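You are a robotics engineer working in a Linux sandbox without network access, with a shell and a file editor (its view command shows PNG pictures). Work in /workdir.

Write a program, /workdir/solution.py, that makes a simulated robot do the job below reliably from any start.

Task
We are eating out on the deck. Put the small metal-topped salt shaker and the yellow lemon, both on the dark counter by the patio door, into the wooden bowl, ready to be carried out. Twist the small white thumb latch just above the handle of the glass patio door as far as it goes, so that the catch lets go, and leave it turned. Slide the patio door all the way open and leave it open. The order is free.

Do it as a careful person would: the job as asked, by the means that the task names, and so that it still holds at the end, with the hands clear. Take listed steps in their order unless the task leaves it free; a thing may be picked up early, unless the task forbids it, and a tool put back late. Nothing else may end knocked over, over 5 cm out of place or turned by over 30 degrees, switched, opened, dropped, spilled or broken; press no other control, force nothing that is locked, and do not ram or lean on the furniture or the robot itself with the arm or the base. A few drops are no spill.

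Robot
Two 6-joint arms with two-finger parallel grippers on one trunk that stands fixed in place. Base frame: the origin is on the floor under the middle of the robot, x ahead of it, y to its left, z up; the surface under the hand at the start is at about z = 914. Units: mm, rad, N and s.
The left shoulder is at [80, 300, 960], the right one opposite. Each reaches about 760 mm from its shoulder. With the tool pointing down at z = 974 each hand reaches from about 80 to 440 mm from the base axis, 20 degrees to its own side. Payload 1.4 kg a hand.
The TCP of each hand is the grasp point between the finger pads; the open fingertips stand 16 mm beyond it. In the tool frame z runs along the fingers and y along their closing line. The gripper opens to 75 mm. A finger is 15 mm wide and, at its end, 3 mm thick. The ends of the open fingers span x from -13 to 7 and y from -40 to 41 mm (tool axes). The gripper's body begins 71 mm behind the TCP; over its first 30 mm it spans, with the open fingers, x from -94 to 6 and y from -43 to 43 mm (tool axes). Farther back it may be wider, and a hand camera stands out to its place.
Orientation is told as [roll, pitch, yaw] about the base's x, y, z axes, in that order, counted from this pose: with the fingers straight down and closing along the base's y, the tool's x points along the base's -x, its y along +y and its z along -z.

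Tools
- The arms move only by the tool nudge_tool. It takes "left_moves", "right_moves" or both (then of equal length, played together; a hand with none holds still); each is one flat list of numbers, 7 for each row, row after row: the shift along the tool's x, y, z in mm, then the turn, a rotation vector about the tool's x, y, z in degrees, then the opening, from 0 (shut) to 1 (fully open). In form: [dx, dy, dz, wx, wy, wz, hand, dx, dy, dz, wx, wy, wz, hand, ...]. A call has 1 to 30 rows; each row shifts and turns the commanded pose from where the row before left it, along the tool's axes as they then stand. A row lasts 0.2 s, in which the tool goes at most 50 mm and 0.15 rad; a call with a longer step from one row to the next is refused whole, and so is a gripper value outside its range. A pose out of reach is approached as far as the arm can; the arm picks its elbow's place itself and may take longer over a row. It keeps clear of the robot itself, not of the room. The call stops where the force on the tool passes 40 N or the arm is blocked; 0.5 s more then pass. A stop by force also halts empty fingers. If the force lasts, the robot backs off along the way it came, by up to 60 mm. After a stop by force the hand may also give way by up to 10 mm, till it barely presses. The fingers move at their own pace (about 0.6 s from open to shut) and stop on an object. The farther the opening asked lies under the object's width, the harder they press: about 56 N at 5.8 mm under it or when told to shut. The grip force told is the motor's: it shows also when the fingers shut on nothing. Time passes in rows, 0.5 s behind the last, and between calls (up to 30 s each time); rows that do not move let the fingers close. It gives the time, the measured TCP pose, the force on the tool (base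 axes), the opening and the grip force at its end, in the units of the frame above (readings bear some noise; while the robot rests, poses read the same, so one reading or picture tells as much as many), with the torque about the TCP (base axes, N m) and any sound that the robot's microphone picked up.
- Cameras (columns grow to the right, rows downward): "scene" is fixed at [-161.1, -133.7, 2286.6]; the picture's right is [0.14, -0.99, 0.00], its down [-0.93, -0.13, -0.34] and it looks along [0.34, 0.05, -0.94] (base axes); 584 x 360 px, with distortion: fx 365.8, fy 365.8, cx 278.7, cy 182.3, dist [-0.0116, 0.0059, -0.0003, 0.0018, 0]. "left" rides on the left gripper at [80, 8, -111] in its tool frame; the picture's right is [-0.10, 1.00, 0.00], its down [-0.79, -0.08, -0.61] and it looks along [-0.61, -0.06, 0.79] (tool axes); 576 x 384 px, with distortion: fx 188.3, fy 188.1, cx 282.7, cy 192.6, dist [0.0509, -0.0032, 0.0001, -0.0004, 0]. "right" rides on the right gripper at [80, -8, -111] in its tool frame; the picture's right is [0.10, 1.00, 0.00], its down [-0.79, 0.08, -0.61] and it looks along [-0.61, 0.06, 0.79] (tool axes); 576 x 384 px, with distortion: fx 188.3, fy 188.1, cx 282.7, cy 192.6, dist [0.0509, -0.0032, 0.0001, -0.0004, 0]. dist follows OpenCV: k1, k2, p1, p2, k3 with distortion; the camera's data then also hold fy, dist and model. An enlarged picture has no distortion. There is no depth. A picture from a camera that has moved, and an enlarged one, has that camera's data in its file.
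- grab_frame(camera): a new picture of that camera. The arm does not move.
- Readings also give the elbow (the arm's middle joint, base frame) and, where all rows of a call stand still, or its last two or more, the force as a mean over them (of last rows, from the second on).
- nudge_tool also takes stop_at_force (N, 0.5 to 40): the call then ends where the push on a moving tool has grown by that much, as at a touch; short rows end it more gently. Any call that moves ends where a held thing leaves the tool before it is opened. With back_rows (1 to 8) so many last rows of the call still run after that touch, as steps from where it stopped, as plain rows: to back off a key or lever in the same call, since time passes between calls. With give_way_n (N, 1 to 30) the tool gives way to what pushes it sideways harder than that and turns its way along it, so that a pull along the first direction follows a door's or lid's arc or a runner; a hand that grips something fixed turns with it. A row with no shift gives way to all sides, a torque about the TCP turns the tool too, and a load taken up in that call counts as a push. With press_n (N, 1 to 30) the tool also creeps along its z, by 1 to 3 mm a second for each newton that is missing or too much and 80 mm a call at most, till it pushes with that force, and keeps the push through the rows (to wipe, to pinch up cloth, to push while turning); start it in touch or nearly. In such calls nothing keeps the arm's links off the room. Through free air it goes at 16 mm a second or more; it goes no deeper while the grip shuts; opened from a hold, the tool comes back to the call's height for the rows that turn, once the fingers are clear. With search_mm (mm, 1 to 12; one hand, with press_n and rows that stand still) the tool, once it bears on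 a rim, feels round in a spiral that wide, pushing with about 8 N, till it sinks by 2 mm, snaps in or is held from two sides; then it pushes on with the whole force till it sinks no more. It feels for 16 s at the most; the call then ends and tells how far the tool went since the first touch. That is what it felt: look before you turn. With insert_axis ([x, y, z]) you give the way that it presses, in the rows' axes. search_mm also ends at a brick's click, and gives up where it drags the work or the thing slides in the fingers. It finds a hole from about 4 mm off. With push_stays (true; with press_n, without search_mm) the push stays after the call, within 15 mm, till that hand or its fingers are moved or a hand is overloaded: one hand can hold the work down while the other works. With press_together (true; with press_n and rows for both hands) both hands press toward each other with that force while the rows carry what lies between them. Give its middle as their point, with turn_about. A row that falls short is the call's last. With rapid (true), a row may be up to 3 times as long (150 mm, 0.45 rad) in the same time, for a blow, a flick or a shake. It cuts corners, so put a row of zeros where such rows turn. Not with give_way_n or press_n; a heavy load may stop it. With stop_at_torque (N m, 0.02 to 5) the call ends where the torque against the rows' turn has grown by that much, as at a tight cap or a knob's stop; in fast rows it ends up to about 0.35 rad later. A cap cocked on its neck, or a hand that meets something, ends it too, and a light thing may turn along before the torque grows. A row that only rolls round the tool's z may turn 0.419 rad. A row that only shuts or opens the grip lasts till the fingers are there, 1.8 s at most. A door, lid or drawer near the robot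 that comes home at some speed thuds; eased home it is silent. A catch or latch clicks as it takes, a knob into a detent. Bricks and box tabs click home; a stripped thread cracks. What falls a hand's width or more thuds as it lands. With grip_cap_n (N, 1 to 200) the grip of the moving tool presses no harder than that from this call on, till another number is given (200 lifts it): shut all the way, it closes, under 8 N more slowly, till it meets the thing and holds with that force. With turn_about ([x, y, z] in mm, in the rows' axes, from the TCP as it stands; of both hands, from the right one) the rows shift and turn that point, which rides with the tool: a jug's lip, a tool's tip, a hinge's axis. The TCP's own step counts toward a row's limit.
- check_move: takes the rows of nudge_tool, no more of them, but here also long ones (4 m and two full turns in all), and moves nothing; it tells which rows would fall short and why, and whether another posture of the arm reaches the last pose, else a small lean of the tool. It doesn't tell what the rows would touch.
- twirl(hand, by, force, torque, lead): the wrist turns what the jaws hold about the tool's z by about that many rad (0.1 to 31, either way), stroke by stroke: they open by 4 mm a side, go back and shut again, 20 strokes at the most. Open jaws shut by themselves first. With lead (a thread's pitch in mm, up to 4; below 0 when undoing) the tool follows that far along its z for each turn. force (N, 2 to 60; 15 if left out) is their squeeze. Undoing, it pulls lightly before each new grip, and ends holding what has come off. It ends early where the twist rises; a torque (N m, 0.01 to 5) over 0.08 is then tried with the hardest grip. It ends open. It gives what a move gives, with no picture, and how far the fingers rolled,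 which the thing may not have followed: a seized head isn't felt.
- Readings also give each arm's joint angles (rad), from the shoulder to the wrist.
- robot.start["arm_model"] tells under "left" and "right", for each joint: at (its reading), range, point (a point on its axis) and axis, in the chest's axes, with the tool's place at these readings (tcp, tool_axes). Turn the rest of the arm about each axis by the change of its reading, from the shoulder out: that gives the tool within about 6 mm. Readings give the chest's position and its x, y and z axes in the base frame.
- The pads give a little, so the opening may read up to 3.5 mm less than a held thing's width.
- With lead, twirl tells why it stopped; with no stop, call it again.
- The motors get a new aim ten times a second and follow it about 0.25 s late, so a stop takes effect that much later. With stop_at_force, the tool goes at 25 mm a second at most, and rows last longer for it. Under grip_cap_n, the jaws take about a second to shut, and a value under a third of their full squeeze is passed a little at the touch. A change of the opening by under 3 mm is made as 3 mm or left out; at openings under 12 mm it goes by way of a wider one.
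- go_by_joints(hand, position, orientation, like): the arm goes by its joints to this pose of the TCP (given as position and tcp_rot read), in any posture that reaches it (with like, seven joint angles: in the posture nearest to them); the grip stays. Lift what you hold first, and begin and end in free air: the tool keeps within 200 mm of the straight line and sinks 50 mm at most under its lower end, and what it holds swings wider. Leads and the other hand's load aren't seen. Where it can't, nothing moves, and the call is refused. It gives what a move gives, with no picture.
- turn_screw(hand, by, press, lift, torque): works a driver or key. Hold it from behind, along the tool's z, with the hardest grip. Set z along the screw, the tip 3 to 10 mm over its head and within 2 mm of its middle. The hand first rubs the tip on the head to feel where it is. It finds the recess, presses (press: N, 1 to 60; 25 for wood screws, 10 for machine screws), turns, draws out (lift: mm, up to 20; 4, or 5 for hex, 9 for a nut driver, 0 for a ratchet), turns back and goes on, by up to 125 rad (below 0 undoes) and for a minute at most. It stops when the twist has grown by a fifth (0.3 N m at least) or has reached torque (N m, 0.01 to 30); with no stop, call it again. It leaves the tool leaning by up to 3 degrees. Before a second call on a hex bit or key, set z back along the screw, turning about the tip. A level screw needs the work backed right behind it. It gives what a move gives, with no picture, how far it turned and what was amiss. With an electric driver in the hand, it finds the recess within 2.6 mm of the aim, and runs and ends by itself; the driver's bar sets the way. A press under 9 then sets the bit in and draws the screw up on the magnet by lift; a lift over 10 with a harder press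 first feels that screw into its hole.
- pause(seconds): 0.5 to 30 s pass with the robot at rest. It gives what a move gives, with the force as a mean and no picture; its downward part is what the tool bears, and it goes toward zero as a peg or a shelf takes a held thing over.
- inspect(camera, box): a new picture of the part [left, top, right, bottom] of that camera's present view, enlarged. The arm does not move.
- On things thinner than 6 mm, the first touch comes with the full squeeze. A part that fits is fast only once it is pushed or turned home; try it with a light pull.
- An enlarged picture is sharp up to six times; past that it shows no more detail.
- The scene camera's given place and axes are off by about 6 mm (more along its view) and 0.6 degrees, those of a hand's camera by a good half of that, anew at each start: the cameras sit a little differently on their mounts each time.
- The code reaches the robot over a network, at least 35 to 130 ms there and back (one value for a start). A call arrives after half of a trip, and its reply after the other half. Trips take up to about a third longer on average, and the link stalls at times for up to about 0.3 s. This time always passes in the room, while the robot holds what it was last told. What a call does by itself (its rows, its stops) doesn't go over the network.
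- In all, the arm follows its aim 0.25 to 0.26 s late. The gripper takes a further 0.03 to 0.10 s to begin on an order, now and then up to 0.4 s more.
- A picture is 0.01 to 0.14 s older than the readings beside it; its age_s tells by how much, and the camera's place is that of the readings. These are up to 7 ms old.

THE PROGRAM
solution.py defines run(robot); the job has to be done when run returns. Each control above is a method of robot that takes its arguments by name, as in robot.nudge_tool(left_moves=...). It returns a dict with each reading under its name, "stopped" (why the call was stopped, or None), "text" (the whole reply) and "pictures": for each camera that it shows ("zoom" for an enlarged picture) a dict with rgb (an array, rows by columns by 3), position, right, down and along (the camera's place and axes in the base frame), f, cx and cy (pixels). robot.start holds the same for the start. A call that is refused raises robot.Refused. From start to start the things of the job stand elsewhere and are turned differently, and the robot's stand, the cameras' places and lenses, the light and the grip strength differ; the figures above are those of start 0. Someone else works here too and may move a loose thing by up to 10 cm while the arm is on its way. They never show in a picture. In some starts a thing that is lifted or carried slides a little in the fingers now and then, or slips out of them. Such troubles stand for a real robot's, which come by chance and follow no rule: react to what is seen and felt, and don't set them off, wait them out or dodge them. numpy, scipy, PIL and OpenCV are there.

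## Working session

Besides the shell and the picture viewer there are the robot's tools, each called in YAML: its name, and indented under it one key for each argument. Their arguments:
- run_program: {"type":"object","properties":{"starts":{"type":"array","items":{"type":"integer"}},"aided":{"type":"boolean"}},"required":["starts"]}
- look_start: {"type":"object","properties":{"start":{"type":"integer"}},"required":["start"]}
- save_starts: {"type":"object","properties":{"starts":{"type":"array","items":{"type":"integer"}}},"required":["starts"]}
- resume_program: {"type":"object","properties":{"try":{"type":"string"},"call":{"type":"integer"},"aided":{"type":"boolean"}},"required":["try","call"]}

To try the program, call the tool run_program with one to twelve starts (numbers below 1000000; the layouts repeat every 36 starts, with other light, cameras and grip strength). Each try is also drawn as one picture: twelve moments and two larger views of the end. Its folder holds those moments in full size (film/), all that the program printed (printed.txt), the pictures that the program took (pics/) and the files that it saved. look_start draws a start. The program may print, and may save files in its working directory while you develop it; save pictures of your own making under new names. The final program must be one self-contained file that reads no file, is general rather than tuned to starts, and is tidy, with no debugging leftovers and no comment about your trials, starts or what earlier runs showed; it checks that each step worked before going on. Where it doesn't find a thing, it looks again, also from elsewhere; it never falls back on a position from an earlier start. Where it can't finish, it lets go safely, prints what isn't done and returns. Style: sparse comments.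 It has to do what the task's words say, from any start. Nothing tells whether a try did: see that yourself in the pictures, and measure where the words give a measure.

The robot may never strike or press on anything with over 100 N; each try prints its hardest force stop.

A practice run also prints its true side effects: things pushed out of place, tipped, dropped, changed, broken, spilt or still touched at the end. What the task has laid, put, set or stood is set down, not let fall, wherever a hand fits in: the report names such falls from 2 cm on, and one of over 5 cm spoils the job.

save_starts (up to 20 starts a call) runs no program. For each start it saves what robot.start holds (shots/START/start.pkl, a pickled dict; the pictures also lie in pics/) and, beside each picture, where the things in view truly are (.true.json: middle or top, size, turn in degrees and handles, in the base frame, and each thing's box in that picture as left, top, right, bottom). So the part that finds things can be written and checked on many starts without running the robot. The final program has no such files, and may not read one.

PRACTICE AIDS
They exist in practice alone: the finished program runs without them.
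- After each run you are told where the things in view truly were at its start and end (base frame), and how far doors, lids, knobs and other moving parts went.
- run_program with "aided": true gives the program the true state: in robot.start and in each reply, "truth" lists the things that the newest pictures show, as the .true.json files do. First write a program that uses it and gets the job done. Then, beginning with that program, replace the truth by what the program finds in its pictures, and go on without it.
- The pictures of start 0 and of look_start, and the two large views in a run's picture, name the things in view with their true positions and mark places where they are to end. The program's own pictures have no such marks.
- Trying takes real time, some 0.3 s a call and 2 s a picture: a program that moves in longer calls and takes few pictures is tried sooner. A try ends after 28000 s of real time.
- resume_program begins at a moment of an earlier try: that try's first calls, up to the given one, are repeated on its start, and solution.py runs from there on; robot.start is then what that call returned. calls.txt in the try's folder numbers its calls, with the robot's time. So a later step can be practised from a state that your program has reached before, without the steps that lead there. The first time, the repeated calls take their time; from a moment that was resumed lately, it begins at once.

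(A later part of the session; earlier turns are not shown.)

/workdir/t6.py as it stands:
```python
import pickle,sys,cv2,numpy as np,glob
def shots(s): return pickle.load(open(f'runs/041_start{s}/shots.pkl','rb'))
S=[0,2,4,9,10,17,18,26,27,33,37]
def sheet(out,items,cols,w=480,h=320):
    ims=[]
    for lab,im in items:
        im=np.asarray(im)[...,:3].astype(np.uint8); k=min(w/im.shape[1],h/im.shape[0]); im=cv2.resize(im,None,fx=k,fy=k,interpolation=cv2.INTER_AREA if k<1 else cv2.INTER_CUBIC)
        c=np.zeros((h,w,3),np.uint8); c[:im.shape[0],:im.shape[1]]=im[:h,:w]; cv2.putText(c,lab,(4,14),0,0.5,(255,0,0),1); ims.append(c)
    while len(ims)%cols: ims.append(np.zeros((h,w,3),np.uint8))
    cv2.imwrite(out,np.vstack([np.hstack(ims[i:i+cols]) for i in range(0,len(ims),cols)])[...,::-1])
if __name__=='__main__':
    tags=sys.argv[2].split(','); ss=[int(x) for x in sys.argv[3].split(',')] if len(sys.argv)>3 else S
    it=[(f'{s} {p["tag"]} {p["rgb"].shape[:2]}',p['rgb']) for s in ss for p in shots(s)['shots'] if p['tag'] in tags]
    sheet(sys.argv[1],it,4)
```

run_program:
  starts: [5056,6047,6030,6036,6023,6017,6041,6029,6033,6028,6024,6012]

```text
start 5056: the program ran to its end; ended at 101 s after 65 calls; force stops 0; side effects: patio door was not taken as far as it goes; picture: runs/068_start5056/film.png
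truly, at the start (base frame, mm): salt shaker middle [463.0, -642.0, 958.0], turned 138.0 degrees; wooden bowl middle [234.0, -670.0, 970.0], turned -124.0 degrees; lemon middle [456.0, -728.0, 942.0], turned 8.0 degrees; patio door middle [698.0, 297.0, 993.0], slid to 0.0 (shut 0.0, open 740.0); top counter drawer middle [253.0, -827.0, 802.0], slid to 0.0 (shut 0.0, open 400.0)
truly, at the end (base frame, mm): salt shaker middle [256.0, -680.0, 969.0], turned 133.0 degrees; wooden bowl middle [233.0, -674.0, 970.0], turned -119.0 degrees; lemon middle [214.0, -657.0, 951.0], turned -105.0 degrees; patio door middle [698.0, 297.0, 993.0], slid to 0.0 (shut 0.0, open 740.0); tumbler middle [350.0, -910.0, 960.0], turned -90.0 degrees
truly, parts that move: patio door slides from 0 (shut) to 740 (open) mm: 0 at the start, 0 to 0 on the way, 0 at the end; top counter drawer slides from 0 (shut) to 400 (open) mm: 0 at the start, 0 to 0 on the way, 0 at the end; fan wall switch turns from -6 (shut) to 6 (open) degrees: 6 at the start, 6 to 6 on the way, 6 at the end; counter light switch turns from -6 (shut) to 6 (open) degrees: 6 at the start, 6 to 6 on the way, 6 at the end; patio door latch turns from 0 (shut) to 50 (open) degrees: -0 at the start, -0 to -0 on the way, -0 at the end
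t 101.1 stops 0

start 6047: the program ran to its end; ended at 103 s after 64 calls; force stops 0; side effects: patio door was not taken as far as it goes; picture: runs/068_start6047/film.png
truly, at the start (base frame, mm): salt shaker middle [369.0, -636.0, 958.0], turned -155.0 degrees; wooden bowl middle [168.0, -660.0, 970.0], turned -87.0 degrees; lemon middle [408.0, -741.0, 942.0], turned -49.0 degrees; patio door latch middle [621.0, -102.0, 1132.0], turned to -0.0 degrees (shut 0.0, open 50.0); patio door middle [648.0, 297.0, 993.0], slid to 0.0 (shut 0.0, open 740.0)
truly, at the end (base frame, mm): salt shaker middle [191.0, -659.0, 966.0], turned -94.0 degrees; wooden bowl middle [168.0, -660.0, 970.0], turned -87.0 degrees; lemon middle [143.0, -666.0, 950.0], turned -73.0 degrees; patio door latch middle [621.0, -102.0, 1132.0], turned to -0.0 degrees (shut 0.0, open 50.0); patio door middle [648.0, 297.0, 993.0], slid to 0.0 (shut 0.0, open 740.0); top counter drawer middle [203.0, -827.0, 802.0], slid to 0.0 (shut 0.0, open 400.0); tumbler middle [300.0, -901.0, 960.0], turned -90.0 degrees
truly, parts that move: patio door latch turns from 0 (shut) to 50 (open) degrees: -0 at the start, -0 to -0 on the way, -0 at the end; patio door slides from 0 (shut) to 740 (open) mm: 0 at the start, 0 to 0 on the way, 0 at the end; top counter drawer slides from 0 (shut) to 400 (open) mm: 0 at the start, 0 to 0 on the way, 0 at the end; fan wall switch turns from -6 (shut) to 6 (open) degrees: 6 at the start, 6 to 6 on the way, 6 at the end; counter light switch turns from -6 (shut) to 6 (open) degrees: 6 at the start, 6 to 6 on the way, 6 at the end
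t 102.7 stops 0

start 6030: the program ran to its end; ended at 100 s after 65 calls; force stops 0; side effects: patio door was not taken as far as it goes; picture: runs/068_start6030/film.png
truly, at the start (base frame, mm): salt shaker middle [414.0, -639.0, 958.0], turned 75.0 degrees; wooden bowl middle [218.0, -684.0, 970.0], turned 40.0 degrees; lemon middle [466.0, -733.0, 942.0], turned -138.0 degrees; patio door latch middle [671.0, -102.0, 1132.0], turned to -0.0 degrees (shut 0.0, open 50.0); patio door middle [698.0, 297.0, 993.0], slid to 0.0 (shut 0.0, open 740.0); tumbler middle [350.0, -904.0, 960.0], turned -90.0 degrees
truly, at the end (base frame, mm): salt shaker middle [242.0, -687.0, 966.0], turned 131.0 degrees; wooden bowl middle [220.0, -685.0, 970.0], turned 37.0 degrees; lemon middle [196.0, -685.0, 951.0], turned -93.0 degrees; patio door latch middle [671.0, -102.0, 1132.0], turned to -0.0 degrees (shut 0.0, open 50.0); patio door middle [698.0, 297.0, 993.0], slid to 0.0 (shut 0.0, open 740.0); top counter drawer middle [253.0, -827.0, 802.0], slid to 0.0 (shut 0.0, open 400.0); tumbler middle [350.0, -904.0, 960.0], turned -90.0 degrees
truly, parts that move: patio door latch turns from 0 (shut) to 50 (open) degrees: -0 at the start, -0 to -0 on the way, -0 at the end; patio door slides from 0 (shut) to 740 (open) mm: 0 at the start, 0 to 0 on the way, 0 at the end; fan wall switch turns from -6 (shut) to 6 (open) degrees: 6 at the start, 6 to 6 on the way, 6 at the end; counter light switch turns from -6 (shut) to 6 (open) degrees: 6 at the start, 6 to 6 on the way, 6 at the end; middle counter drawer slides from 0 (shut) to 400 (open) mm: 0 at the start, 0 to 0 on the way, 0 at the end; top counter drawer slides from 0 (shut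) to 400 (open) mm: 0 at the start, 0 to 0 on the way, 0 at the end
t 100.4 stops 0

start 6036: the program ran to its end; ended at 102 s after 66 calls; force stops 0; side effects: patio door was not taken as far as it goes; picture: runs/068_start6036/film.png
truly, at the start (base frame, mm): salt shaker middle [443.0, -581.0, 958.0], turned 180.0 degrees; wooden bowl middle [248.0, -665.0, 970.0], turned -92.0 degrees; lemon middle [454.0, -730.0, 942.0], turned -18.0 degrees; patio door latch middle [671.0, -102.0, 1132.0], turned to -0.0 degrees (shut 0.0, open 50.0); patio door middle [698.0, 297.0, 993.0], slid to 0.0 (shut 0.0, open 740.0); top counter drawer middle [253.0, -827.0, 802.0], slid to 0.0 (shut 0.0, open 400.0); tumbler middle [308.0, -850.0, 960.0], turned -90.0 degrees
truly, at the end (base frame, mm): salt shaker middle [230.0, -679.0, 966.0], turned 98.0 degrees; wooden bowl middle [248.0, -665.0, 970.0], turned -92.0 degrees; lemon middle [261.0, -643.0, 951.0], turned -27.0 degrees; patio door latch middle [671.0, -102.0, 1132.0], turned to -0.0 degrees (shut 0.0, open 50.0); patio door middle [698.0, 297.0, 993.0], slid to 0.0 (shut 0.0, open 740.0); tumbler middle [308.0, -850.0, 960.0], turned -90.0 degrees; top counter drawer middle [253.0, -827.0, 802.0], slid to 0.0 (shut 0.0, open 400.0)
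truly, parts that move: patio door latch turns from 0 (shut) to 50 (open) degrees: -0 at the start, -0 to -0 on the way, -0 at the end; patio door slides from 0 (shut) to 740 (open) mm: 0 at the start, 0 to 0 on the way, 0 at the end; top counter drawer slides from 0 (shut) to 400 (open) mm: 0 at the start, 0 to 0 on the way, 0 at the end; fan wall switch turns from -6 (shut) to 6 (open) degrees: 6 at the start, 6 to 6 on the way, 6 at the end; counter light switch turns from -6 (shut) to 6 (open) degrees: 6 at the start, 6 to 6 on the way, 6 at the end
t 102.0 stops 0

start 6023: the program ran to its end; ended at 161 s after 102 calls; force stops 0; side effects: patio door was not taken as far as it goes; picture: runs/068_start6023/film.png
truly, at the start (base frame, mm): salt shaker middle [392.0, -513.0, 958.0], turned -110.0 degrees; wooden bowl middle [276.0, -715.0, 970.0], turned -166.0 degrees; lemon middle [458.0, -748.0, 942.0], turned 89.0 degrees; patio door latch middle [671.0, -102.0, 1132.0], turned to -0.0 degrees (shut 0.0, open 50.0); patio door middle [698.0, 297.0, 993.0], slid to 0.0 (shut 0.0, open 740.0); tumbler middle [350.0, -904.0, 960.0], turned -90.0 degrees
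truly, at the end (base frame, mm): salt shaker middle [322.0, -656.0, 966.0], turned -104.0 degrees; wooden bowl middle [299.0, -658.0, 970.0], turned -166.0 degrees; lemon middle [275.0, -648.0, 953.0], turned 106.0 degrees; patio door latch middle [671.0, -102.0, 1132.0], turned to -0.0 degrees (shut 0.0, open 50.0); patio door middle [698.0, 297.0, 993.0], slid to 0.0 (shut 0.0, open 740.0); tumbler middle [350.0, -904.0, 960.0], turned -90.0 degrees
truly, parts that move: patio door latch turns from 0 (shut) to 50 (open) degrees: -0 at the start, -0 to -0 on the way, -0 at the end; patio door slides from 0 (shut) to 740 (open) mm: 0 at the start, 0 to 0 on the way, 0 at the end; fan wall switch turns from -6 (shut) to 6 (open) degrees: 6 at the start, 6 to 6 on the way, 6 at the end; counter light switch turns from -6 (shut) to 6 (open) degrees: 6 at the start, 6 to 6 on the way, 6 at the end
Trying again: the lemon is nowhere to be seen.
Trying again: the lemon is not where it was.
t 160.5 stops 0

start 6017: the program ran to its end; ended at 102 s after 69 calls; force stops 0; side effects: patio door was not taken as far as it goes; picture: runs/068_start6017/film.png
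truly, at the start (base frame, mm): salt shaker middle [448.0, -596.0, 958.0], turned 21.0 degrees; wooden bowl middle [255.0, -690.0, 970.0], turned -123.0 degrees; lemon middle [456.0, -739.0, 942.0], turned -92.0 degrees; patio door latch middle [671.0, -102.0, 1132.0], turned to -0.0 degrees (shut 0.0, open 50.0); patio door middle [698.0, 297.0, 993.0], slid to 0.0 (shut 0.0, open 740.0); top counter drawer middle [253.0, -827.0, 802.0], slid to 0.0 (shut 0.0, open 400.0); tumbler middle [350.0, -888.0, 960.0], turned -90.0 degrees
truly, at the end (base frame, mm): salt shaker middle [278.0, -692.0, 966.0], turned 70.0 degrees; wooden bowl middle [255.0, -692.0, 970.0], turned -120.0 degrees; lemon middle [229.0, -694.0, 951.0], turned -82.0 degrees; patio door latch middle [671.0, -102.0, 1132.0], turned to -0.0 degrees (shut 0.0, open 50.0); patio door middle [698.0, 297.0, 993.0], slid to 0.0 (shut 0.0, open 740.0); tumbler middle [350.0, -888.0, 960.0], turned -90.0 degrees; top counter drawer middle [253.0, -827.0, 802.0], slid to 0.0 (shut 0.0, open 400.0)
truly, parts that move: patio door latch turns from 0 (shut) to 50 (open) degrees: -0 at the start, -0 to -0 on the way, -0 at the end; patio door slides from 0 (shut) to 740 (open) mm: 0 at the start, 0 to 0 on the way, 0 at the end; top counter drawer slides from 0 (shut) to 400 (open) mm: 0 at the start, 0 to 0 on the way, 0 at the end; fan wall switch turns from -6 (shut) to 6 (open) degrees: 6 at the start, 6 to 6 on the way, 6 at the end; counter light switch turns from -6 (shut) to 6 (open) degrees: 6 at the start, 6 to 6 on the way, 6 at the end
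t 102.1 stops 0

start 6041: the program ran to its end; ended at 361 s after 252 calls; force stops 0; side effects: bowl of fruit lemon6 was dropped, not set down; patio door was not taken as far as it goes; lemon was let fall 5 cm into its place; picture: runs/068_start6041/film.png
truly, at the start (base frame, mm): salt shaker middle [461.0, -458.0, 958.0], turned -130.0 degrees; wooden bowl middle [294.0, -609.0, 970.0], turned 32.0 degrees; lemon middle [463.0, -668.0, 942.0], turned -93.0 degrees; patio door latch middle [671.0, -52.0, 1132.0], turned to -0.0 degrees (shut 0.0, open 50.0); patio door middle [698.0, 347.0, 993.0], slid to 0.0 (shut 0.0, open 740.0); top counter drawer middle [253.0, -777.0, 802.0], slid to 0.0 (shut 0.0, open 400.0); tumbler middle [384.0, -800.0, 960.0], turned -90.0 degrees
truly, at the end (base frame, mm): salt shaker middle [312.0, -591.0, 966.0], turned -120.0 degrees; wooden bowl middle [294.0, -602.0, 970.0], turned 42.0 degrees; lemon middle [270.0, -613.0, 951.0], turned -74.0 degrees; patio door latch middle [671.0, -52.0, 1132.0], turned to -0.0 degrees (shut 0.0, open 50.0); patio door middle [698.0, 347.0, 993.0], slid to 0.0 (shut 0.0, open 740.0); tumbler middle [384.0, -800.0, 960.0], turned -90.0 degrees; top counter drawer middle [253.0, -777.0, 802.0], slid to 0.0 (shut 0.0, open 400.0)
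truly, parts that move: patio door latch turns from 0 (shut) to 50 (open) degrees: -0 at the start, -0 to -0 on the way, -0 at the end; patio door slides from 0 (shut) to 740 (open) mm: 0 at the start, 0 to 0 on the way, 0 at the end; top counter drawer slides from 0 (shut) to 400 (open) mm: 0 at the start, 0 to 0 on the way, 0 at the end; fan wall switch turns from -6 (shut) to 6 (open) degrees: 6 at the start, 6 to 6 on the way, 6 at the end; counter light switch turns from -6 (shut) to 6 (open) degrees: 6 at the start, 6 to 6 on the way, 6 at the end
Trying again: the lemon is nowhere to be seen.
Trying again: the lemon is nowhere to be seen.
Trying again: the lemon is nowhere to be seen.
Trying again: the lemon is nowhere to be seen.
Trying again: the lemon is nowhere to be seen.
Trying again: the lemon is nowhere to be seen.
Trying again: the lemon is nowhere to be seen.
Trying again: the lemon is nowhere to be seen.
Trying again: the shaker slipped from the fingers.
t 361.1 stops 1

start 6029: the program ran to its end; ended at 96 s after 68 calls; force stops 0; side effects: patio door was not taken as far as it goes; picture: runs/068_start6029/film.png
truly, at the start (base frame, mm): salt shaker middle [601.0, -99.0, 958.0], turned 49.0 degrees; wooden bowl middle [515.0, -315.0, 970.0], turned -28.0 degrees; lemon middle [723.0, -201.0, 942.0], turned -114.0 degrees; patio door latch middle [546.0, 402.0, 1132.0], turned to -0.0 degrees (shut 0.0, open 50.0); patio door middle [283.0, 704.0, 993.0], slid to 0.0 (shut 0.0, open 740.0)
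truly, at the end (base frame, mm): salt shaker middle [519.0, -338.0, 966.0], turned -34.0 degrees; wooden bowl middle [518.0, -316.0, 970.0], turned -33.0 degrees; lemon middle [510.0, -292.0, 951.0], turned -177.0 degrees; patio door latch middle [546.0, 402.0, 1132.0], turned to -0.0 degrees (shut 0.0, open 50.0); patio door middle [283.0, 704.0, 993.0], slid to 0.0 (shut 0.0, open 740.0)
truly, parts that move: patio door latch turns from 0 (shut) to 50 (open) degrees: -0 at the start, -0 to -0 on the way, -0 at the end; patio door slides from 0 (shut) to 740 (open) mm: 0 at the start, 0 to 0 on the way, 0 at the end; top counter drawer slides from 0 (shut) to 400 (open) mm: 0 at the start, 0 to 0 on the way, 0 at the end; fan wall switch turns from -6 (shut) to 6 (open) degrees: 6 at the start, 6 to 6 on the way, 6 at the end; counter light switch turns from -6 (shut) to 6 (open) degrees: 6 at the start, 6 to 6 on the way, 6 at the end; middle counter drawer slides from 0 (shut) to 400 (open) mm: 0 at the start, 0 to 0 on the way, 0 at the end
t 95.5 stops 0

start 6033: the program ran to its end; ended at 182 s after 115 calls; force stops 0; side effects: patio door was not taken as far as it goes; picture: runs/068_start6033/film.png
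truly, at the start (base frame, mm): salt shaker middle [360.0, -679.0, 958.0], turned 16.0 degrees; wooden bowl middle [212.0, -696.0, 970.0], turned 170.0 degrees; lemon middle [417.0, -794.0, 942.0], turned -35.0 degrees; patio door latch middle [671.0, -152.0, 1132.0], turned to -0.0 degrees (shut 0.0, open 50.0); patio door middle [698.0, 247.0, 993.0], slid to 0.0 (shut 0.0, open 740.0); top counter drawer middle [253.0, -877.0, 802.0], slid to 0.0 (shut 0.0, open 400.0)
truly, at the end (base frame, mm): salt shaker middle [191.0, -697.0, 966.0], turned 2.0 degrees; wooden bowl middle [213.0, -696.0, 970.0], turned 171.0 degrees; lemon middle [237.0, -689.0, 950.0], turned -74.0 degrees; patio door latch middle [671.0, -152.0, 1132.0], turned to -0.0 degrees (shut 0.0, open 50.0); patio door middle [698.0, 247.0, 993.0], slid to 0.0 (shut 0.0, open 740.0)
truly, parts that move: patio door latch turns from 0 (shut) to 50 (open) degrees: -0 at the start, -0 to -0 on the way, -0 at the end; patio door slides from 0 (shut) to 740 (open) mm: 0 at the start, 0 to 0 on the way, 0 at the end; top counter drawer slides from 0 (shut) to 400 (open) mm: 0 at the start, 0 to 0 on the way, 0 at the end; fan wall switch turns from -6 (shut) to 6 (open) degrees: 6 at the start, 6 to 6 on the way, 6 at the end; counter light switch turns from -6 (shut) to 6 (open) degrees: 6 at the start, 6 to 6 on the way, 6 at the end; middle counter drawer slides from 0 (shut) to 400 (open) mm: 0 at the start, 0 to 0 on the way, 0 at the end
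Trying again: the lemon is not where it was.
Trying again: the shaker is not where it was.
t 182.2 stops 0

start 6028: the program ran to its end; ended at 115 s after 71 calls; force stops 0; side effects: patio door was not taken as far as it goes; picture: runs/068_start6028/film.png
truly, at the start (base frame, mm): salt shaker middle [463.0, -642.0, 958.0], turned 138.0 degrees; wooden bowl middle [236.0, -664.0, 970.0], turned -129.0 degrees; lemon middle [456.0, -728.0, 942.0], turned 8.0 degrees; patio door latch middle [671.0, -102.0, 1132.0], turned to -0.0 degrees (shut 0.0, open 50.0); patio door middle [698.0, 297.0, 993.0], slid to 0.0 (shut 0.0, open 740.0); top counter drawer middle [253.0, -827.0, 802.0], slid to 0.0 (shut 0.0, open 400.0); tumbler middle [350.0, -910.0, 960.0], turned -90.0 degrees
truly, at the end (base frame, mm): salt shaker middle [252.0, -684.0, 966.0], turned 175.0 degrees; wooden bowl middle [237.0, -666.0, 970.0], turned -129.0 degrees; lemon middle [221.0, -646.0, 950.0], turned -122.0 degrees; patio door latch middle [671.0, -102.0, 1132.0], turned to -0.0 degrees (shut 0.0, open 50.0); patio door middle [698.0, 297.0, 993.0], slid to 0.0 (shut 0.0, open 740.0); tumbler middle [350.0, -910.0, 960.0], turned -90.0 degrees
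truly, parts that move: patio door latch turns from 0 (shut) to 50 (open) degrees: -0 at the start, -0 to -0 on the way, -0 at the end; patio door slides from 0 (shut) to 740 (open) mm: 0 at the start, 0 to 0 on the way, 0 at the end; top counter drawer slides from 0 (shut) to 400 (open) mm: 0 at the start, 0 to 0 on the way, 0 at the end; fan wall switch turns from -6 (shut) to 6 (open) degrees: 6 at the start, 6 to 6 on the way, 6 at the end; counter light switch turns from -6 (shut) to 6 (open) degrees: 6 at the start, 6 to 6 on the way, 6 at the end
t 115.3 stops 0

start 6024: the program ran to its end; ended at 105 s after 65 calls; force stops 0; side effects: patio door was not taken as far as it goes; picture: runs/068_start6024/film.png
truly, at the start (base frame, mm): salt shaker middle [439.0, -492.0, 958.0], turned -73.0 degrees; wooden bowl middle [231.0, -661.0, 970.0], turned -15.0 degrees; lemon middle [466.0, -701.0, 942.0], turned -145.0 degrees; patio door latch middle [671.0, -102.0, 1132.0], turned to -0.0 degrees (shut 0.0, open 50.0); patio door middle [698.0, 297.0, 993.0], slid to 0.0 (shut 0.0, open 740.0)
truly, at the end (base frame, mm): salt shaker middle [254.0, -663.0, 966.0], turned -22.0 degrees; wooden bowl middle [231.0, -661.0, 970.0], turned -15.0 degrees; lemon middle [207.0, -661.0, 951.0], turned -96.0 degrees; patio door latch middle [671.0, -102.0, 1132.0], turned to -0.0 degrees (shut 0.0, open 50.0); patio door middle [698.0, 297.0, 993.0], slid to 0.0 (shut 0.0, open 740.0); tumbler middle [350.0, -876.0, 960.0], turned -90.0 degrees; top counter drawer middle [253.0, -827.0, 802.0], slid to 0.0 (shut 0.0, open 400.0)
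truly, parts that move: patio door latch turns from 0 (shut) to 50 (open) degrees: -0 at the start, -0 to -0 on the way, -0 at the end; patio door slides from 0 (shut) to 740 (open) mm: 0 at the start, 0 to 0 on the way, 0 at the end; top counter drawer slides from 0 (shut) to 400 (open) mm: 0 at the start, 0 to 0 on the way, 0 at the end; fan wall switch turns from -6 (shut) to 6 (open) degrees: 6 at the start, 6 to 6 on the way, 6 at the end; counter light switch turns from -6 (shut) to 6 (open) degrees: 6 at the start, 6 to 6 on the way, 6 at the end; middle counter drawer slides from 0 (shut) to 400 (open) mm: 0 at the start, 0 to 0 on the way, 0 at the end
t 105.0 stops 0

start 6012: the program ran to its end; ended at 96 s after 62 calls; force stops 0; side effects: patio door was not taken as far as it goes; picture: runs/068_start6012/film.png
truly, at the start (base frame, mm): salt shaker middle [359.0, -577.0, 958.0], turned -38.0 degrees; wooden bowl middle [131.0, -691.0, 970.0], turned 84.0 degrees; lemon middle [406.0, -753.0, 942.0], turned -28.0 degrees; patio door latch middle [621.0, -102.0, 1132.0], turned to -0.0 degrees (shut 0.0, open 50.0); patio door middle [648.0, 297.0, 993.0], slid to 0.0 (shut 0.0, open 740.0); tumbler middle [300.0, -818.0, 960.0], turned -90.0 degrees; top counter drawer middle [203.0, -827.0, 802.0], slid to 0.0 (shut 0.0, open 400.0)
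truly, at the end (base frame, mm): salt shaker middle [107.0, -702.0, 968.0], turned -146.0 degrees; wooden bowl middle [131.0, -691.0, 970.0], turned 84.0 degrees; lemon middle [151.0, -682.0, 950.0], turned -58.0 degrees; patio door latch middle [621.0, -102.0, 1132.0], turned to -0.0 degrees (shut 0.0, open 50.0); patio door middle [648.0, 297.0, 993.0], slid to 0.0 (shut 0.0, open 740.0); tumbler middle [300.0, -818.0, 960.0], turned -90.0 degrees; top counter drawer middle [203.0, -827.0, 802.0], slid to 0.0 (shut 0.0, open 400.0)
truly, parts that move: patio door latch turns from 0 (shut) to 50 (open) degrees: -0 at the start, -0 to -0 on the way, -0 at the end; patio door slides from 0 (shut) to 740 (open) mm: 0 at the start, 0 to 0 on the way, 0 at the end; top counter drawer slides from 0 (shut) to 400 (open) mm: 0 at the start, 0 to 0 on the way, 0 at the end; fan wall switch turns from -6 (shut) to 6 (open) degrees: 6 at the start, 6 to 6 on the way, 6 at the end; counter light switch turns from -6 (shut) to 6 (open) degrees: 6 at the start, 6 to 6 on the way, 6 at the end; middle counter drawer slides from 0 (shut) to 400 (open) mm: 0 at the start, 0 to 0 on the way, 0 at the end
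t 95.7 stops 0
```

```bash
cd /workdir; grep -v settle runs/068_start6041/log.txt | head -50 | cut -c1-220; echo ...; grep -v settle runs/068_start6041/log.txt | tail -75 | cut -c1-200
```

```text
    6 room [676.9 -31.6   0. ] 0.25600000000000134 1.762453054128637 1
    9 pic 0 zoom
    9 overlook 10 [('bowl', array([ 305., -598.,  970.]), array([0., 0., 1.]), np.float64(0.98)), ('lemon', array([ 472., -658.,  943.]), array([0.1, 1. , 0. ]), np.float64(0.98)), ('shaker', array([ 469., -445.,  958.])
   13 pic 1 right
   13 glance bowl [ 287.3 -615.7  982.3] [0. 0. 1.] 0.97 [-18.  -18.   12.7]
   13    also lemon [ 454.4 -675.9  955.3] 0.00 [0. 0. 0.]
   13    also shaker [ 450.6 -473.7  970.8] 0.64 [ -0.4 -10.6  -0. ]
   16 pic 2 right
   16 top [ 2.5  2.9 -5.1] 0.97
   16 in bowl lemon 0
   16 in bowl shaker 38
   20 pic 3 right
   20 glance lemon [ 435.2 -664.2  969.2] [-0.1  1.   0. ] 0.69 [-19.2  11.7  13.9]
   22 pic 4 right
   22 glance lemon [ 446.  -669.9  962.6] [0. 1. 0.] 0.96 [  17.1 -187.2    7.3]
   22    also bowl [ 278.6 -595.8  989.6] 0.76 [-8.7 19.8 -0. ]
   22    also shaker [ 450.5 -464.3  978.1] 0.73 [-0.5 -1.3 -0. ]
   25 pic 5 right
   25 glance lemon [ 419.8 -657.   977.6] [-0.1  1.   0. ] 0.53 [-26.2  12.9  14.9]
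   26 pic 6 right
   26 glance lemon [ 414.1 -652.3  982.4] [-0.1  1.   0. ] 0.50 [-15.6   0.4  19.7]
   29 pic 7 right
   29 glance lemon [ 199.9 -683.7  962.6] [0. 1. 0.] 0.00 [0. 0. 0.]
   30 pic 8 right
   30 glance lemon [ 199.1 -513.7  962.6] [0. 1. 0.] 0.00 [0. 0. 0.]
   30 TROUBLE the lemon is nowhere to be seen
   36 pic 9 zoom
   36 overlook 10 [('bowl', array([ 305., -598.,  970.]), array([0., 0., 1.]), np.float64(0.97)), ('lemon', array([ 472., -658.,  943.]), array([0.1, 1. , 0. ]), np.float64(0.98)), ('shaker', array([ 469., -445.,  958.])
   40 pic 10 right
   40 glance bowl [ 287.6 -615.7  982.2] [0. 0. 1.] 0.95 [-17.7 -18.1  12.7]
   40    also lemon [ 454.8 -675.8  955.2] 0.00 [0. 0. 0.]
   40    also shaker [ 451.  -474.   970.7] 0.65 [ -0.4 -10.9  -0. ]
   44 pic 11 right
   44 top [ 1.4  2.6 -5.4] 0.96
   44 in bowl lemon 0
   44 in bowl shaker 55
   47 pic 12 right
   47 glance lemon [ 437.3 -666.5  967.7] [-0.1  1.   0. ] 0.67 [-17.5   9.3  12.4]
   50 pic 13 right
   50 glance lemon [ 446.6 -669.9  962.3] [-0. -1.  0.] 0.97 [  17.6 -187.2    7.1]
   50    also bowl [ 278.8 -595.6  989.3] 0.75 [-8.8 20.1 -0. ]
   50    also shaker [ 450.8 -464.   977.8] 0.73 [-0.7 -0.8 -0. ]
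   53 pic 14 right
   53 glance lemon [ 417.9 -656.7  978.9] [ 0. -1.  0.] 0.50 [-28.7  13.2  16.5]
   54 pic 15 right
   54 glance lemon [ 418.5 -654.7  979.2] [ 0.1 -1.   0. ] 0.53 [-11.3  -2.   16.8]
   56 pic 16 right
   56 glance lemon [ 199.9 -683.7  962.3] [-0. -1.  0.] 0.00 [0. 0. 0.]
   58 pic 17 right
   58 glance lemon [ 199.1 -513.7  962.3] [-0. -1.  0.] 0.00 [0. 0. 0.]
...
  245 in bowl shaker 62
  251 pic 75 right
  251 glance shaker [ 458.7 -465.2  968.3] [0. 0. 1.] 0.88 [ 7.  -2.4 -2.4]
  251    also bowl [ 287.6 -609.3  979.8] 0.60 [-0.3  6.4  0. ]
  251    also lemon [ 454.3 -680.5  952.8] 0.99 [-0.7 -5.   0.1]
  251 plan shaker [ 455.5 -463.9  977.4] 0.0
  252 pic 76 right
  252 sight shaker [ 459.  -462.8  966.5] [0. 0. 1.] 0.84 [ 0.3  2.5 -1.8]
  252 plan shaker [ 455.6 -461.4  975.6] 0.0
  254 pic 77 right
  254 sight shaker [ 459.2 -462.2  964.8] [0. 0. 1.] 0.79 [ 0.3  0.5 -1.7]
  259 gripped 36.5 [ 2.5 -0.  11.3] [-1.1  0.5  1.5]
  261 STOP right stopped in row 5 (right hand): the held thing left the tool; the commanded pose is now the
  261 TROUBLE the shaker slipped from the fingers
  268 pic 78 zoom
  268 overlook 10 [('bowl', array([ 305., -598.,  970.]), array([0., 0., 1.]), np.float64(0.98)), ('lemon', array([ 472., -658.,  943.]), array([0.1, 1. , 0. ]), np.float64(0.99)), ('shaker', array([ 
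  272 pic 79 right
  272 glance bowl [ 287.6 -615.7  982.3] [0. 0. 1.] 0.97 [-17.6 -18.2  12.7]
  272    also lemon [ 454.9 -675.7  955.3] 0.00 [0. 0. 0.]
  272    also shaker [ 443.8 -485.9  970.8] 0.69 [ -0.6 -10.7  -0. ]
  275 pic 80 right
  275 top [ 1.4  2.6 -4.9] 0.98
  275 in bowl lemon 0
  275 in bowl shaker 36
  281 pic 81 right
  281 glance shaker [ 452.  -478.6  966.6] [0. 0. 1.] 0.86 [ 7.7 -3.4 -4.1]
  281    also bowl [ 289.9 -612.3  978.2] 0.69 [2.3 3.5 0. ]
  281    also lemon [ 456.8 -682.2  951.2] 0.98 [ 2.  -6.4  0.1]
  281 plan shaker [ 449.  -477.2  975.5] 0.0
  283 pic 82 right
  283 sight shaker [ 450.9 -476.4  965.8] [0. 0. 1.] 0.84 [-1.2  2.2 -0.9]
  283 plan shaker [ 447.9 -475.1  974.6] 0.0
  285 pic 83 right
  285 sight shaker [ 450.9 -475.2  964.9] [0. 0. 1.] 0.76 [-0.   1.3 -0.8]
  290 gripped 36.9 [ 2.3 -0.6  9.4] [-2.8  0.1 -0.3]
  296 pic 84 right
  296 glance bowl [ 285.6 -617.8  983.6] [0. 0. 1.] 0.87 [-0.9 -5.6  7.2]
  296    also lemon [ 455.4 -690.3  956.6] 0.45 [ -0.3 -11.6   0. ]
  296 release [ 9.4  7.4 -3.5] [ 0.4 -0.4 -0.8] [-0. -0.  1.]
  300 pic 85 right
  300 sight bowl [ 291.7 -615.7  979.4] [0. 0. 1.] 0.80 [ 6.1  2.2 -4.2]
  305 down [ 2.2 -3.   2.4] [ 1.7 -3.6  5.7] 36.0
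  305 let go [ 2.2 -3.   2.4] True 18.1941145752782
  314 pic 86 right
  314 top [-1.7  2.8 -2.2] 0.97
  314 in bowl lemon 0
  314 in bowl shaker 2805
  314    lies [17.5  1.8 -3.5] [0. 0. 1.]
  319 pic 87 right
  319 glance lemon [ 434.4 -663.4  969.5] [-0.1  1.   0. ] 0.72 [-27.3  12.9  16.7]
  322 pic 88 right
  322 glance lemon [ 447. -670.  962.] [-0.  1.  0.] 0.99 [  18.  -187.3    9.2]
  322    also bowl [ 279.  -596.3  989. ] 0.73 [-12.5  19.1  -0. ]
  325 pic 89 right
  325 glance lemon [ 439.6 -669.8  965.6] [-0.1  1.   0. ] 0.78 [-7.4  0.1  3.6]
  325    also bowl [ 272.8 -601.9  992.5] 0.64 [-18.7  13.5  -0.1]
  325 plan lemon [ 440.2 -661.8  966.3] 5.5
  329 pic 90 right
  329 sight lemon [ 462.1 -667.   956.6] [-0.1  1.   0. ] 0.91 [22.5  2.8 -9. ]
  329 plan lemon [ 463.5 -659.3  957.2] 5.5
  332 pic 91 right
  332 sight lemon [ 460.  -680.   951.5] [-0.1  1.   0. ] 0.82 [ -2.1 -12.8  -5.1]
  337 gripped 51.5 [-1.8  0.2  7.7] [-7.5  3.8  1.3]
  342 pic 92 right
  342 glance bowl [ 288.5 -615.2  981.1] [0. 0. 1.] 0.81 [-24.7   1.1   1.3]
  342 release [-37.6  -5.5   5. ] [ 0.4 -0.6 -0.7] [-0.5  0.9  0.1]
  347 pic 93 right
  347 sight bowl [ 287.9 -615.4  979.1] [0. 0. 1.] 0.82 [-0.6 -0.2 -2.1]
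  351 let go [  4.3 -11.3  30. ] True -2.7105019596747346
  358 pic 94 right
  358 top [ 1.2  9.1 -2.5] 0.96
  358 in bowl lemon 3011
  358    lies [-22.  -11.6 -19. ] [0. 1. 0.]
  358 in bowl shaker 2760
  358    lies [18.8 12.7 -3.5] [0. 0. 1.]
```

```bash
cd /workdir; grep -v settle runs/068_start6023/log.txt | head -70 | cut -c1-220; cat shm.py; cat src/c2_things.py
```

```text
    6 room [662.3 -93.8   0. ] 1.2160000000000017 1.4892025 1
    8 pic 0 zoom
    8 overlook 10 [('bowl', array([ 268., -720.,  970.]), array([0., 0., 1.]), np.float64(0.99)), ('lemon', array([ 450., -747.,  943.]), array([0.1, 1. , 0. ]), np.float64(0.98)), ('shaker', array([ 384., -515.,  958.])
   14 pic 1 right
   14 glance bowl [ 271.3 -712.4  972.1] [0. 0. 1.] 0.97 [3.  7.2 2.4]
   14    also lemon [ 436.8 -732.4  945.1] 1.00 [-16.3   7.9   0. ]
   14    also shaker [ 387.2 -508.2  960.6] 0.00 [0. 0. 0.]
   17 pic 2 right
   17 top [ 0.7  4.7 -1.7] 0.98
   17 in bowl lemon 0
   17 in bowl shaker 0
   22 pic 3 right
   22 glance lemon [ 456.9 -745.5  942. ] [0.3 0.9 0. ] 0.54 [ 20.  -13.1  -3. ]
   25 pic 4 right
   25 glance lemon [ 429.4 -712.4  970.5] [0.9 0.3 0. ] 0.92 [   7.5 -163.5   25.5]
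   25    also bowl [ 280.8 -633.1  997.4] 0.68 [ 9.5 79.2 -0.1]
   25    also shaker [ 366.2 -501.5  986. ] 0.43 [-21.    6.7  -0. ]
   28 pic 5 right
   28 glance lemon [ 429.4 -712.4  970.5] [0.9 0.3 0. ] 0.00 [0. 0. 0.]
   29 pic 6 right
   29 glance lemon [ 415.1 -700.7  973.7] [-0.1  1.   0. ] 0.42 [-10.5  18.3   3.2]
   32 pic 7 right
   32 glance lemon [ 196.2 -753.8  970.5] [0.9 0.3 0. ] 0.00 [0. 0. 0.]
   34 pic 8 right
   34 glance lemon [ 200.4 -616.1  970.5] [0.9 0.3 0. ] 0.01 [  7.8 -32.3  -0. ]
   34 TROUBLE the lemon is nowhere to be seen
   40 pic 9 zoom
   40 overlook 10 [('bowl', array([ 292., -663.,  970.]), array([0., 0., 1.]), np.float64(1.0)), ('lemon', array([ 450., -748.,  943.]), array([0.2, 1. , 0. ]), np.float64(0.98)), ('shaker', array([ 384., -515.,  958.]),
   44 pic 10 right
   44 glance bowl [ 295.5 -655.7  971.6] [0. 0. 1.] 0.94 [3.9 7.1 1.9]
   44    also lemon [ 454.  -740.6  944.6] 0.00 [0. 0. 0.]
   44    also shaker [ 374.3 -508.3  960. ] 0.60 [-13.9  -0.   -0. ]
   48 pic 11 right
   48 top [ 0.1  4.1 -2.4] 0.96
   48 in bowl lemon 0
   48 in bowl shaker 0
   51 pic 12 right
   51 glance lemon [ 464.3 -754.1  934.9] [0.4 0.9 0. ] 0.71 [ 10.3 -13.5  -9.7]
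   54 pic 13 right
   54 glance lemon [ 475.  -760.9  935. ] [0. 1. 0.] 1.00 [  53.1 -211.9   -9.5]
   54    also bowl [ 317.2 -680.3  962.1] 0.64 [ 21.7 -24.7   0.1]
   54    also shaker [ 389.6 -517.2  950.5] 0.65 [ 1.5 -8.9 -0. ]
   57 pic 14 right
   57 glance lemon [ 474.7 -767.6  924.5] [0.4 0.9 0. ] 0.83 [ -0.3  -6.7 -10.5]
   57    also bowl [ 309.6 -711.6  951.6] 0.53 [ 14.  -55.9   0. ]
   57    also shaker [ 388.2 -508.3  940. ] 0.00 [0. 0. 0.]
   57 plan lemon [ 475.3 -759.7  925.7] 3.0
   61 pic 15 right
   61 sight lemon [ 450.5 -747.5  942.2] [0.4 0.9 0. ] 0.89 [-24.2  20.1  17.7]
   61 TROUBLE the lemon is not where it was
   70 pic 16 zoom
   70 overlook 10 [('bowl', array([ 292., -663.,  970.]), array([0., 0., 1.]), np.float64(0.99)), ('lemon', array([ 450., -748.,  943.]), array([0.2, 1. , 0. ]), np.float64(0.98)), ('shaker', array([ 384., -515.,  958.])
   75 pic 17 right
   75 glance bowl [ 296.9 -655.3  971.2] [0. 0. 1.] 0.98 [5.3 7.5 1.5]
   75    also lemon [ 455.5 -740.2  944.2] 0.00 [0. 0. 0.]
   75    also shaker [ 375.  -507.6  959.7] 0.62 [-14.7   0.4  -0. ]
   78 pic 18 right
   78 top [-1.5  3.6 -2.2] 0.98
   78 in bowl lemon 0
   78 in bowl shaker 0
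   82 pic 19 right
   82 glance lemon [ 477.3 -762.2  926.3] [0.2 1.  0. ] 0.75 [ 21.9 -22.  -17.9]
   82    also bowl [ 310.4 -711.4  953.3] 0.50 [ 13.5 -56.2   0.1]
   82    also shaker [ 416.6 -604.6  941.8] 0.00 [ 27.  -96.7   0. ]
   82 plan lemon [ 477.7 -759.7  923.2] 3.8
   86 pic 20 right
   86 sight lemon [ 452.5 -746.   944.1] [0.2 1.  0. ] 0.98 [-24.9  16.2  17.8]
   86 plan lemon [ 453.5 -758.2  934.7] 1.3
   89 pic 21 right
   89 sight lemon [ 452.7 -749.9  943.2] [0.2 1.  0. ] 0.89 [-0.4 10.7  5.4]
import sys,pickle
from t6 import sheet
it=[]
for a in sys.argv[1:]:
    r,idx=a.split(':'); d=pickle.load(open(f'runs/{r[:3]}_start{r[4:]}/shots.pkl','rb'))
    it+=[(r+' '+d[i]['tag'],d[i]['rgb']) for i in eval(f'[{idx}]')]
sheet('v/a.png',it,3,480,320)


# Outlines as rings: place along the axis, radius. Of the shaker, the salt and the cap show.
RINGS = {'lemon': [(39.5 * np.sin(a), 29 * np.cos(a)**0.85) for a in np.linspace(-1.45, 1.45, 13)],
         'shaker': [(-37, 18.2), (11, 16.8), (32, 16.8), (38, 13.5), (44, 6)],
         'bowl': [(-55, 45), (-42, 60), (-20, 70), (20, 82), (55, 88.3)]}
CIRCLE = turn(np.arange(32)[:, None] * np.pi / 16 * Z) @ X
BLOB = {'lemon': (0, 31), 'shaker': (-8, 20), 'bowl': (20, 80)}


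def tint(rgb, kind):
    """How well each pixel's colour fits a kind of thing, from 0 to 1."""
    r, g, b = np.moveaxis(rgb, -1, 0)
    if kind == 'lemon':
        fit = (g - b - 0.9 * np.maximum(r - g, 0) - 12) / (0.35 * r + 25)
    elif kind == 'bowl':
        fit = (0.8 * r - b - 2.5 * np.maximum(g - b - 1.7 * (r - g) - 5, 0) - 5) / (0.2 * r + 12)
    elif kind == 'pale':
        fit = (0.6 - (r - b) / (r + 10)) / 0.3
    else:
        fit = (np.minimum(g, b) - np.maximum(r - b - 20, 0)) / 200
    return np.clip(fit, 0, 1)


def outline(view, thing, count=72):
    """Points of a thing on its outline in a picture, their pixels and the outline's outward normals."""
    ring = CIRCLE[:, :2] @ np.linalg.svd(thing.axis[None])[2][1:]
    points = np.concatenate([thing.middle + at * thing.axis + radius * ring for at, radius in RINGS[thing.kind]])
    points = points[(points - view.position) @ view.axes[2] > 20]
    if len(points) < 50:
        raise Failed('it is behind the camera')
    hull = cv2.convexHull(view.pixels(points, bent=False).astype(np.float32), returnPoints=False)[:, 0]
    points = points[np.r_[hull, hull[0]]]
    rays = (points - view.position) / norm(points - view.position)[:, None]
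    walked = np.r_[0, np.cumsum(norm(np.diff(rays, axis=0)))]
    points = np.stack([np.interp(np.arange(count) * walked[-1] / count, walked, part) for part in points.T], -1)
    pixels = view.pixels(points)
    along = np.roll(pixels, -1, 0) - np.roll(pixels, 1, 0)
    return points, pixels, along[:, ::-1] * [1, -1] / norm(along)[:, None]


def fit_thing(view, image, thing, firm):
    """Draw a thing's outline onto the edges in a picture, keeping its height and its turn so firmly."""
    height = thing.middle[2]
    for reach in np.array([1, 1, 0.6, 0.4, 0.25, 0.15, 0.15]) * (0.5 * BLOB[thing.kind][1] + 4):
        points, pixels, normals = outline(view, thing)
        scale = view.focal[0] / norm(thing.middle - view.position)
        edge = max(1.2, 1.2 * scale)
        offsets = np.linspace(-1, 1, 25) * max(reach * scale, 1.5)
        inside, outside = [sample(image, pixels[:, None] + (offsets + way)[:, None] * normals[:, None]) for way in (-edge, edge)]
        steps = np.nan_to_num((inside - outside) / (0.3 + 0.7 * inside))
        weights = np.maximum(steps * (1 - 0.3 * (offsets / offsets[-1])**2), 1e-3)
        weights = np.maximum(weights - 0.8 * weights.max(1, keepdims=True), 0)
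        shifts, trust = weights @ offsets / weights.sum(1), np.clip(steps.max(1) / 0.3 - 0.3, 0, 1)
        motions = [X, Y, Z, np.cross(Z, points - thing.middle) / 40]
        slopes = np.nan_to_num(np.stack([((view.pixels(points + way) - pixels) * normals).sum(-1) for way in motions], -1))
        stay, weights = np.diag([0.02, 0.02, firm[0], 99 if thing.upright() else firm[1]]) * scale, trust
        for _ in range(3):
            change = np.linalg.lstsq(np.vstack([slopes * weights[:, None], stay]),
                                     np.r_[shifts * weights, stay @ [0, 0, height - thing.middle[2], 0]], rcond=None)[0]
            weights = trust / np.sqrt(1 + ((slopes @ change - shifts) / (0.4 * offsets[-1]))**2)
        thing = Thing(thing.kind, thing.middle + change[:3], turn(change[3] / 40 * Z) @ thing.axis)
    shown = np.isfinite(inside[:, 12] + outside[:, 12])
    return thing, np.clip(steps[:, 9:16].max(1) / 0.5, 0, 1).sum() / max(shown.sum(), 36)


def spot(view, room, expected, within, firm=(8, 0.1), mouth=None):
    """The best match for a thing near where it is expected, on the counter or in the bowl's mouth; and its worth, up to 1."""
    kind, image = expected.kind, tint(view.rgb, expected.kind)
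    wood = cv2.morphologyEx(tint(view.rgb, 'bowl'), cv2.MORPH_OPEN, np.ones((13, 13))) > 0.5
    hidden = ~mouth if mouth is not None else cv2.dilate(np.uint8(wood & (kind != 'bowl')), np.ones((3, 3))) > 0
    lift, radius = BLOB[kind]
    size = radius * view.focal[0] / norm(expected.middle - view.position)
    if kind == 'shaker':
        image = cv2.morphologyEx(image, cv2.MORPH_CLOSE, cv2.getStructuringElement(cv2.MORPH_ELLIPSE, (int(0.6 * size) | 1,) * 2))
    image[hidden] = 0
    blobs = cv2.blur(image, (int(1.4 * size) | 1,) * 2) - cv2.blur(image, (int(4 * size) | 1,) * 2)
    blobs = cv2.GaussianBlur(blobs, (0, 0), min(0.3 * size, 8))
    rows, columns = np.nonzero((blobs == cv2.dilate(blobs, np.ones((9, 9)))) & (blobs > 0.05))
    image[hidden], fits = np.nan, [(expected, 0.0)]
    if not len(rows):
        return fits[0]
    middles = view.ground(np.c_[columns, rows], expected.middle[2] + lift * expected.axis[2]) - lift * expected.axis[2] * Z
    x, y, _ = room.local(middles).T
    near = (norm(middles - expected.middle) < within) & (x > -680) & (x < -20) & (y < -340) & (y > -950)
    middles = list(middles[near][np.argsort(-blobs[rows, columns][near])[:6]]) + [expected.middle]
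    turns = [0] if expected.upright() or firm[1] > 1 else [0, np.pi / 2] if kind == 'lemon' else np.arange(8) * np.pi / 4
    for middle in middles:
        for angle in turns:
            axis = turn(angle * Z) @ expected.axis
            with contextlib.suppress(Failed):
                fits.append(fit_thing(view, image, Thing(kind, middle - lift * axis * [1, 1, 0], axis), firm))
    return max(fits, key=lambda fit: fit[1] * (abs(fit[0].middle[2] - expected.middle[2]) < 45))


def standing_or_lying(view, room, shaker):
    """Find a shaker that may have fallen over. Lying end on, it has the outline of one that stands too low."""
    level = shaker.middle[2] - shaker.height()
    guesses = [Thing.resting('shaker', shaker.middle, level, axis) for axis in (Z, X)]
    standing, lying = [spot(view, room, guess, 220, firm=(0.05, 0.1)) for guess in guesses]
    return standing if standing[1] > lying[1] - 0.15 and standing[0].middle[2] - standing[0].height() > level - 16 else lying


def find_glass(view, room, things):
    """The drinking glass that stands on the counter, by the thin line of its rim."""
    grey = cv2.GaussianBlur(np.log(view.rgb.mean(-1) + 20), (0, 0), 0.6)
    lines = np.subtract(*[cv2.morphologyEx(grey, how, np.ones((5, 5))) for how in (cv2.MORPH_CLOSE, cv2.MORPH_OPEN)])
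    lines = cv2.GaussianBlur(lines, (0, 0), 0.7) + 0.02
    tops = room.at(grid(np.arange(-620, -60, 3.0), np.arange(-900, -400, 3.0), COUNTER + 92))
    tops = tops[np.all([norm((tops - t.middle)[:, :2]) > (120 if t.kind == 'bowl' else 60) for t in things], axis=0)]
    on, inside, outside = [sample(lines, view.pixels(tops[:, None] + radius * CIRCLE)) for radius in (39, 32, 46)]
    scores = np.nan_to_num(np.clip(1 - np.maximum(inside, outside) / on, -0.2, 0.5)).mean(-1)
    return Thing('glass', tops[np.argmax(scores)] - 46 * Z, Z), scores.max()
```

```bash
cd /workdir; python3 shm.py 068_6041:3,4,5,89,90,93 068_6023:3,5,12
```

```text
(no output)
```

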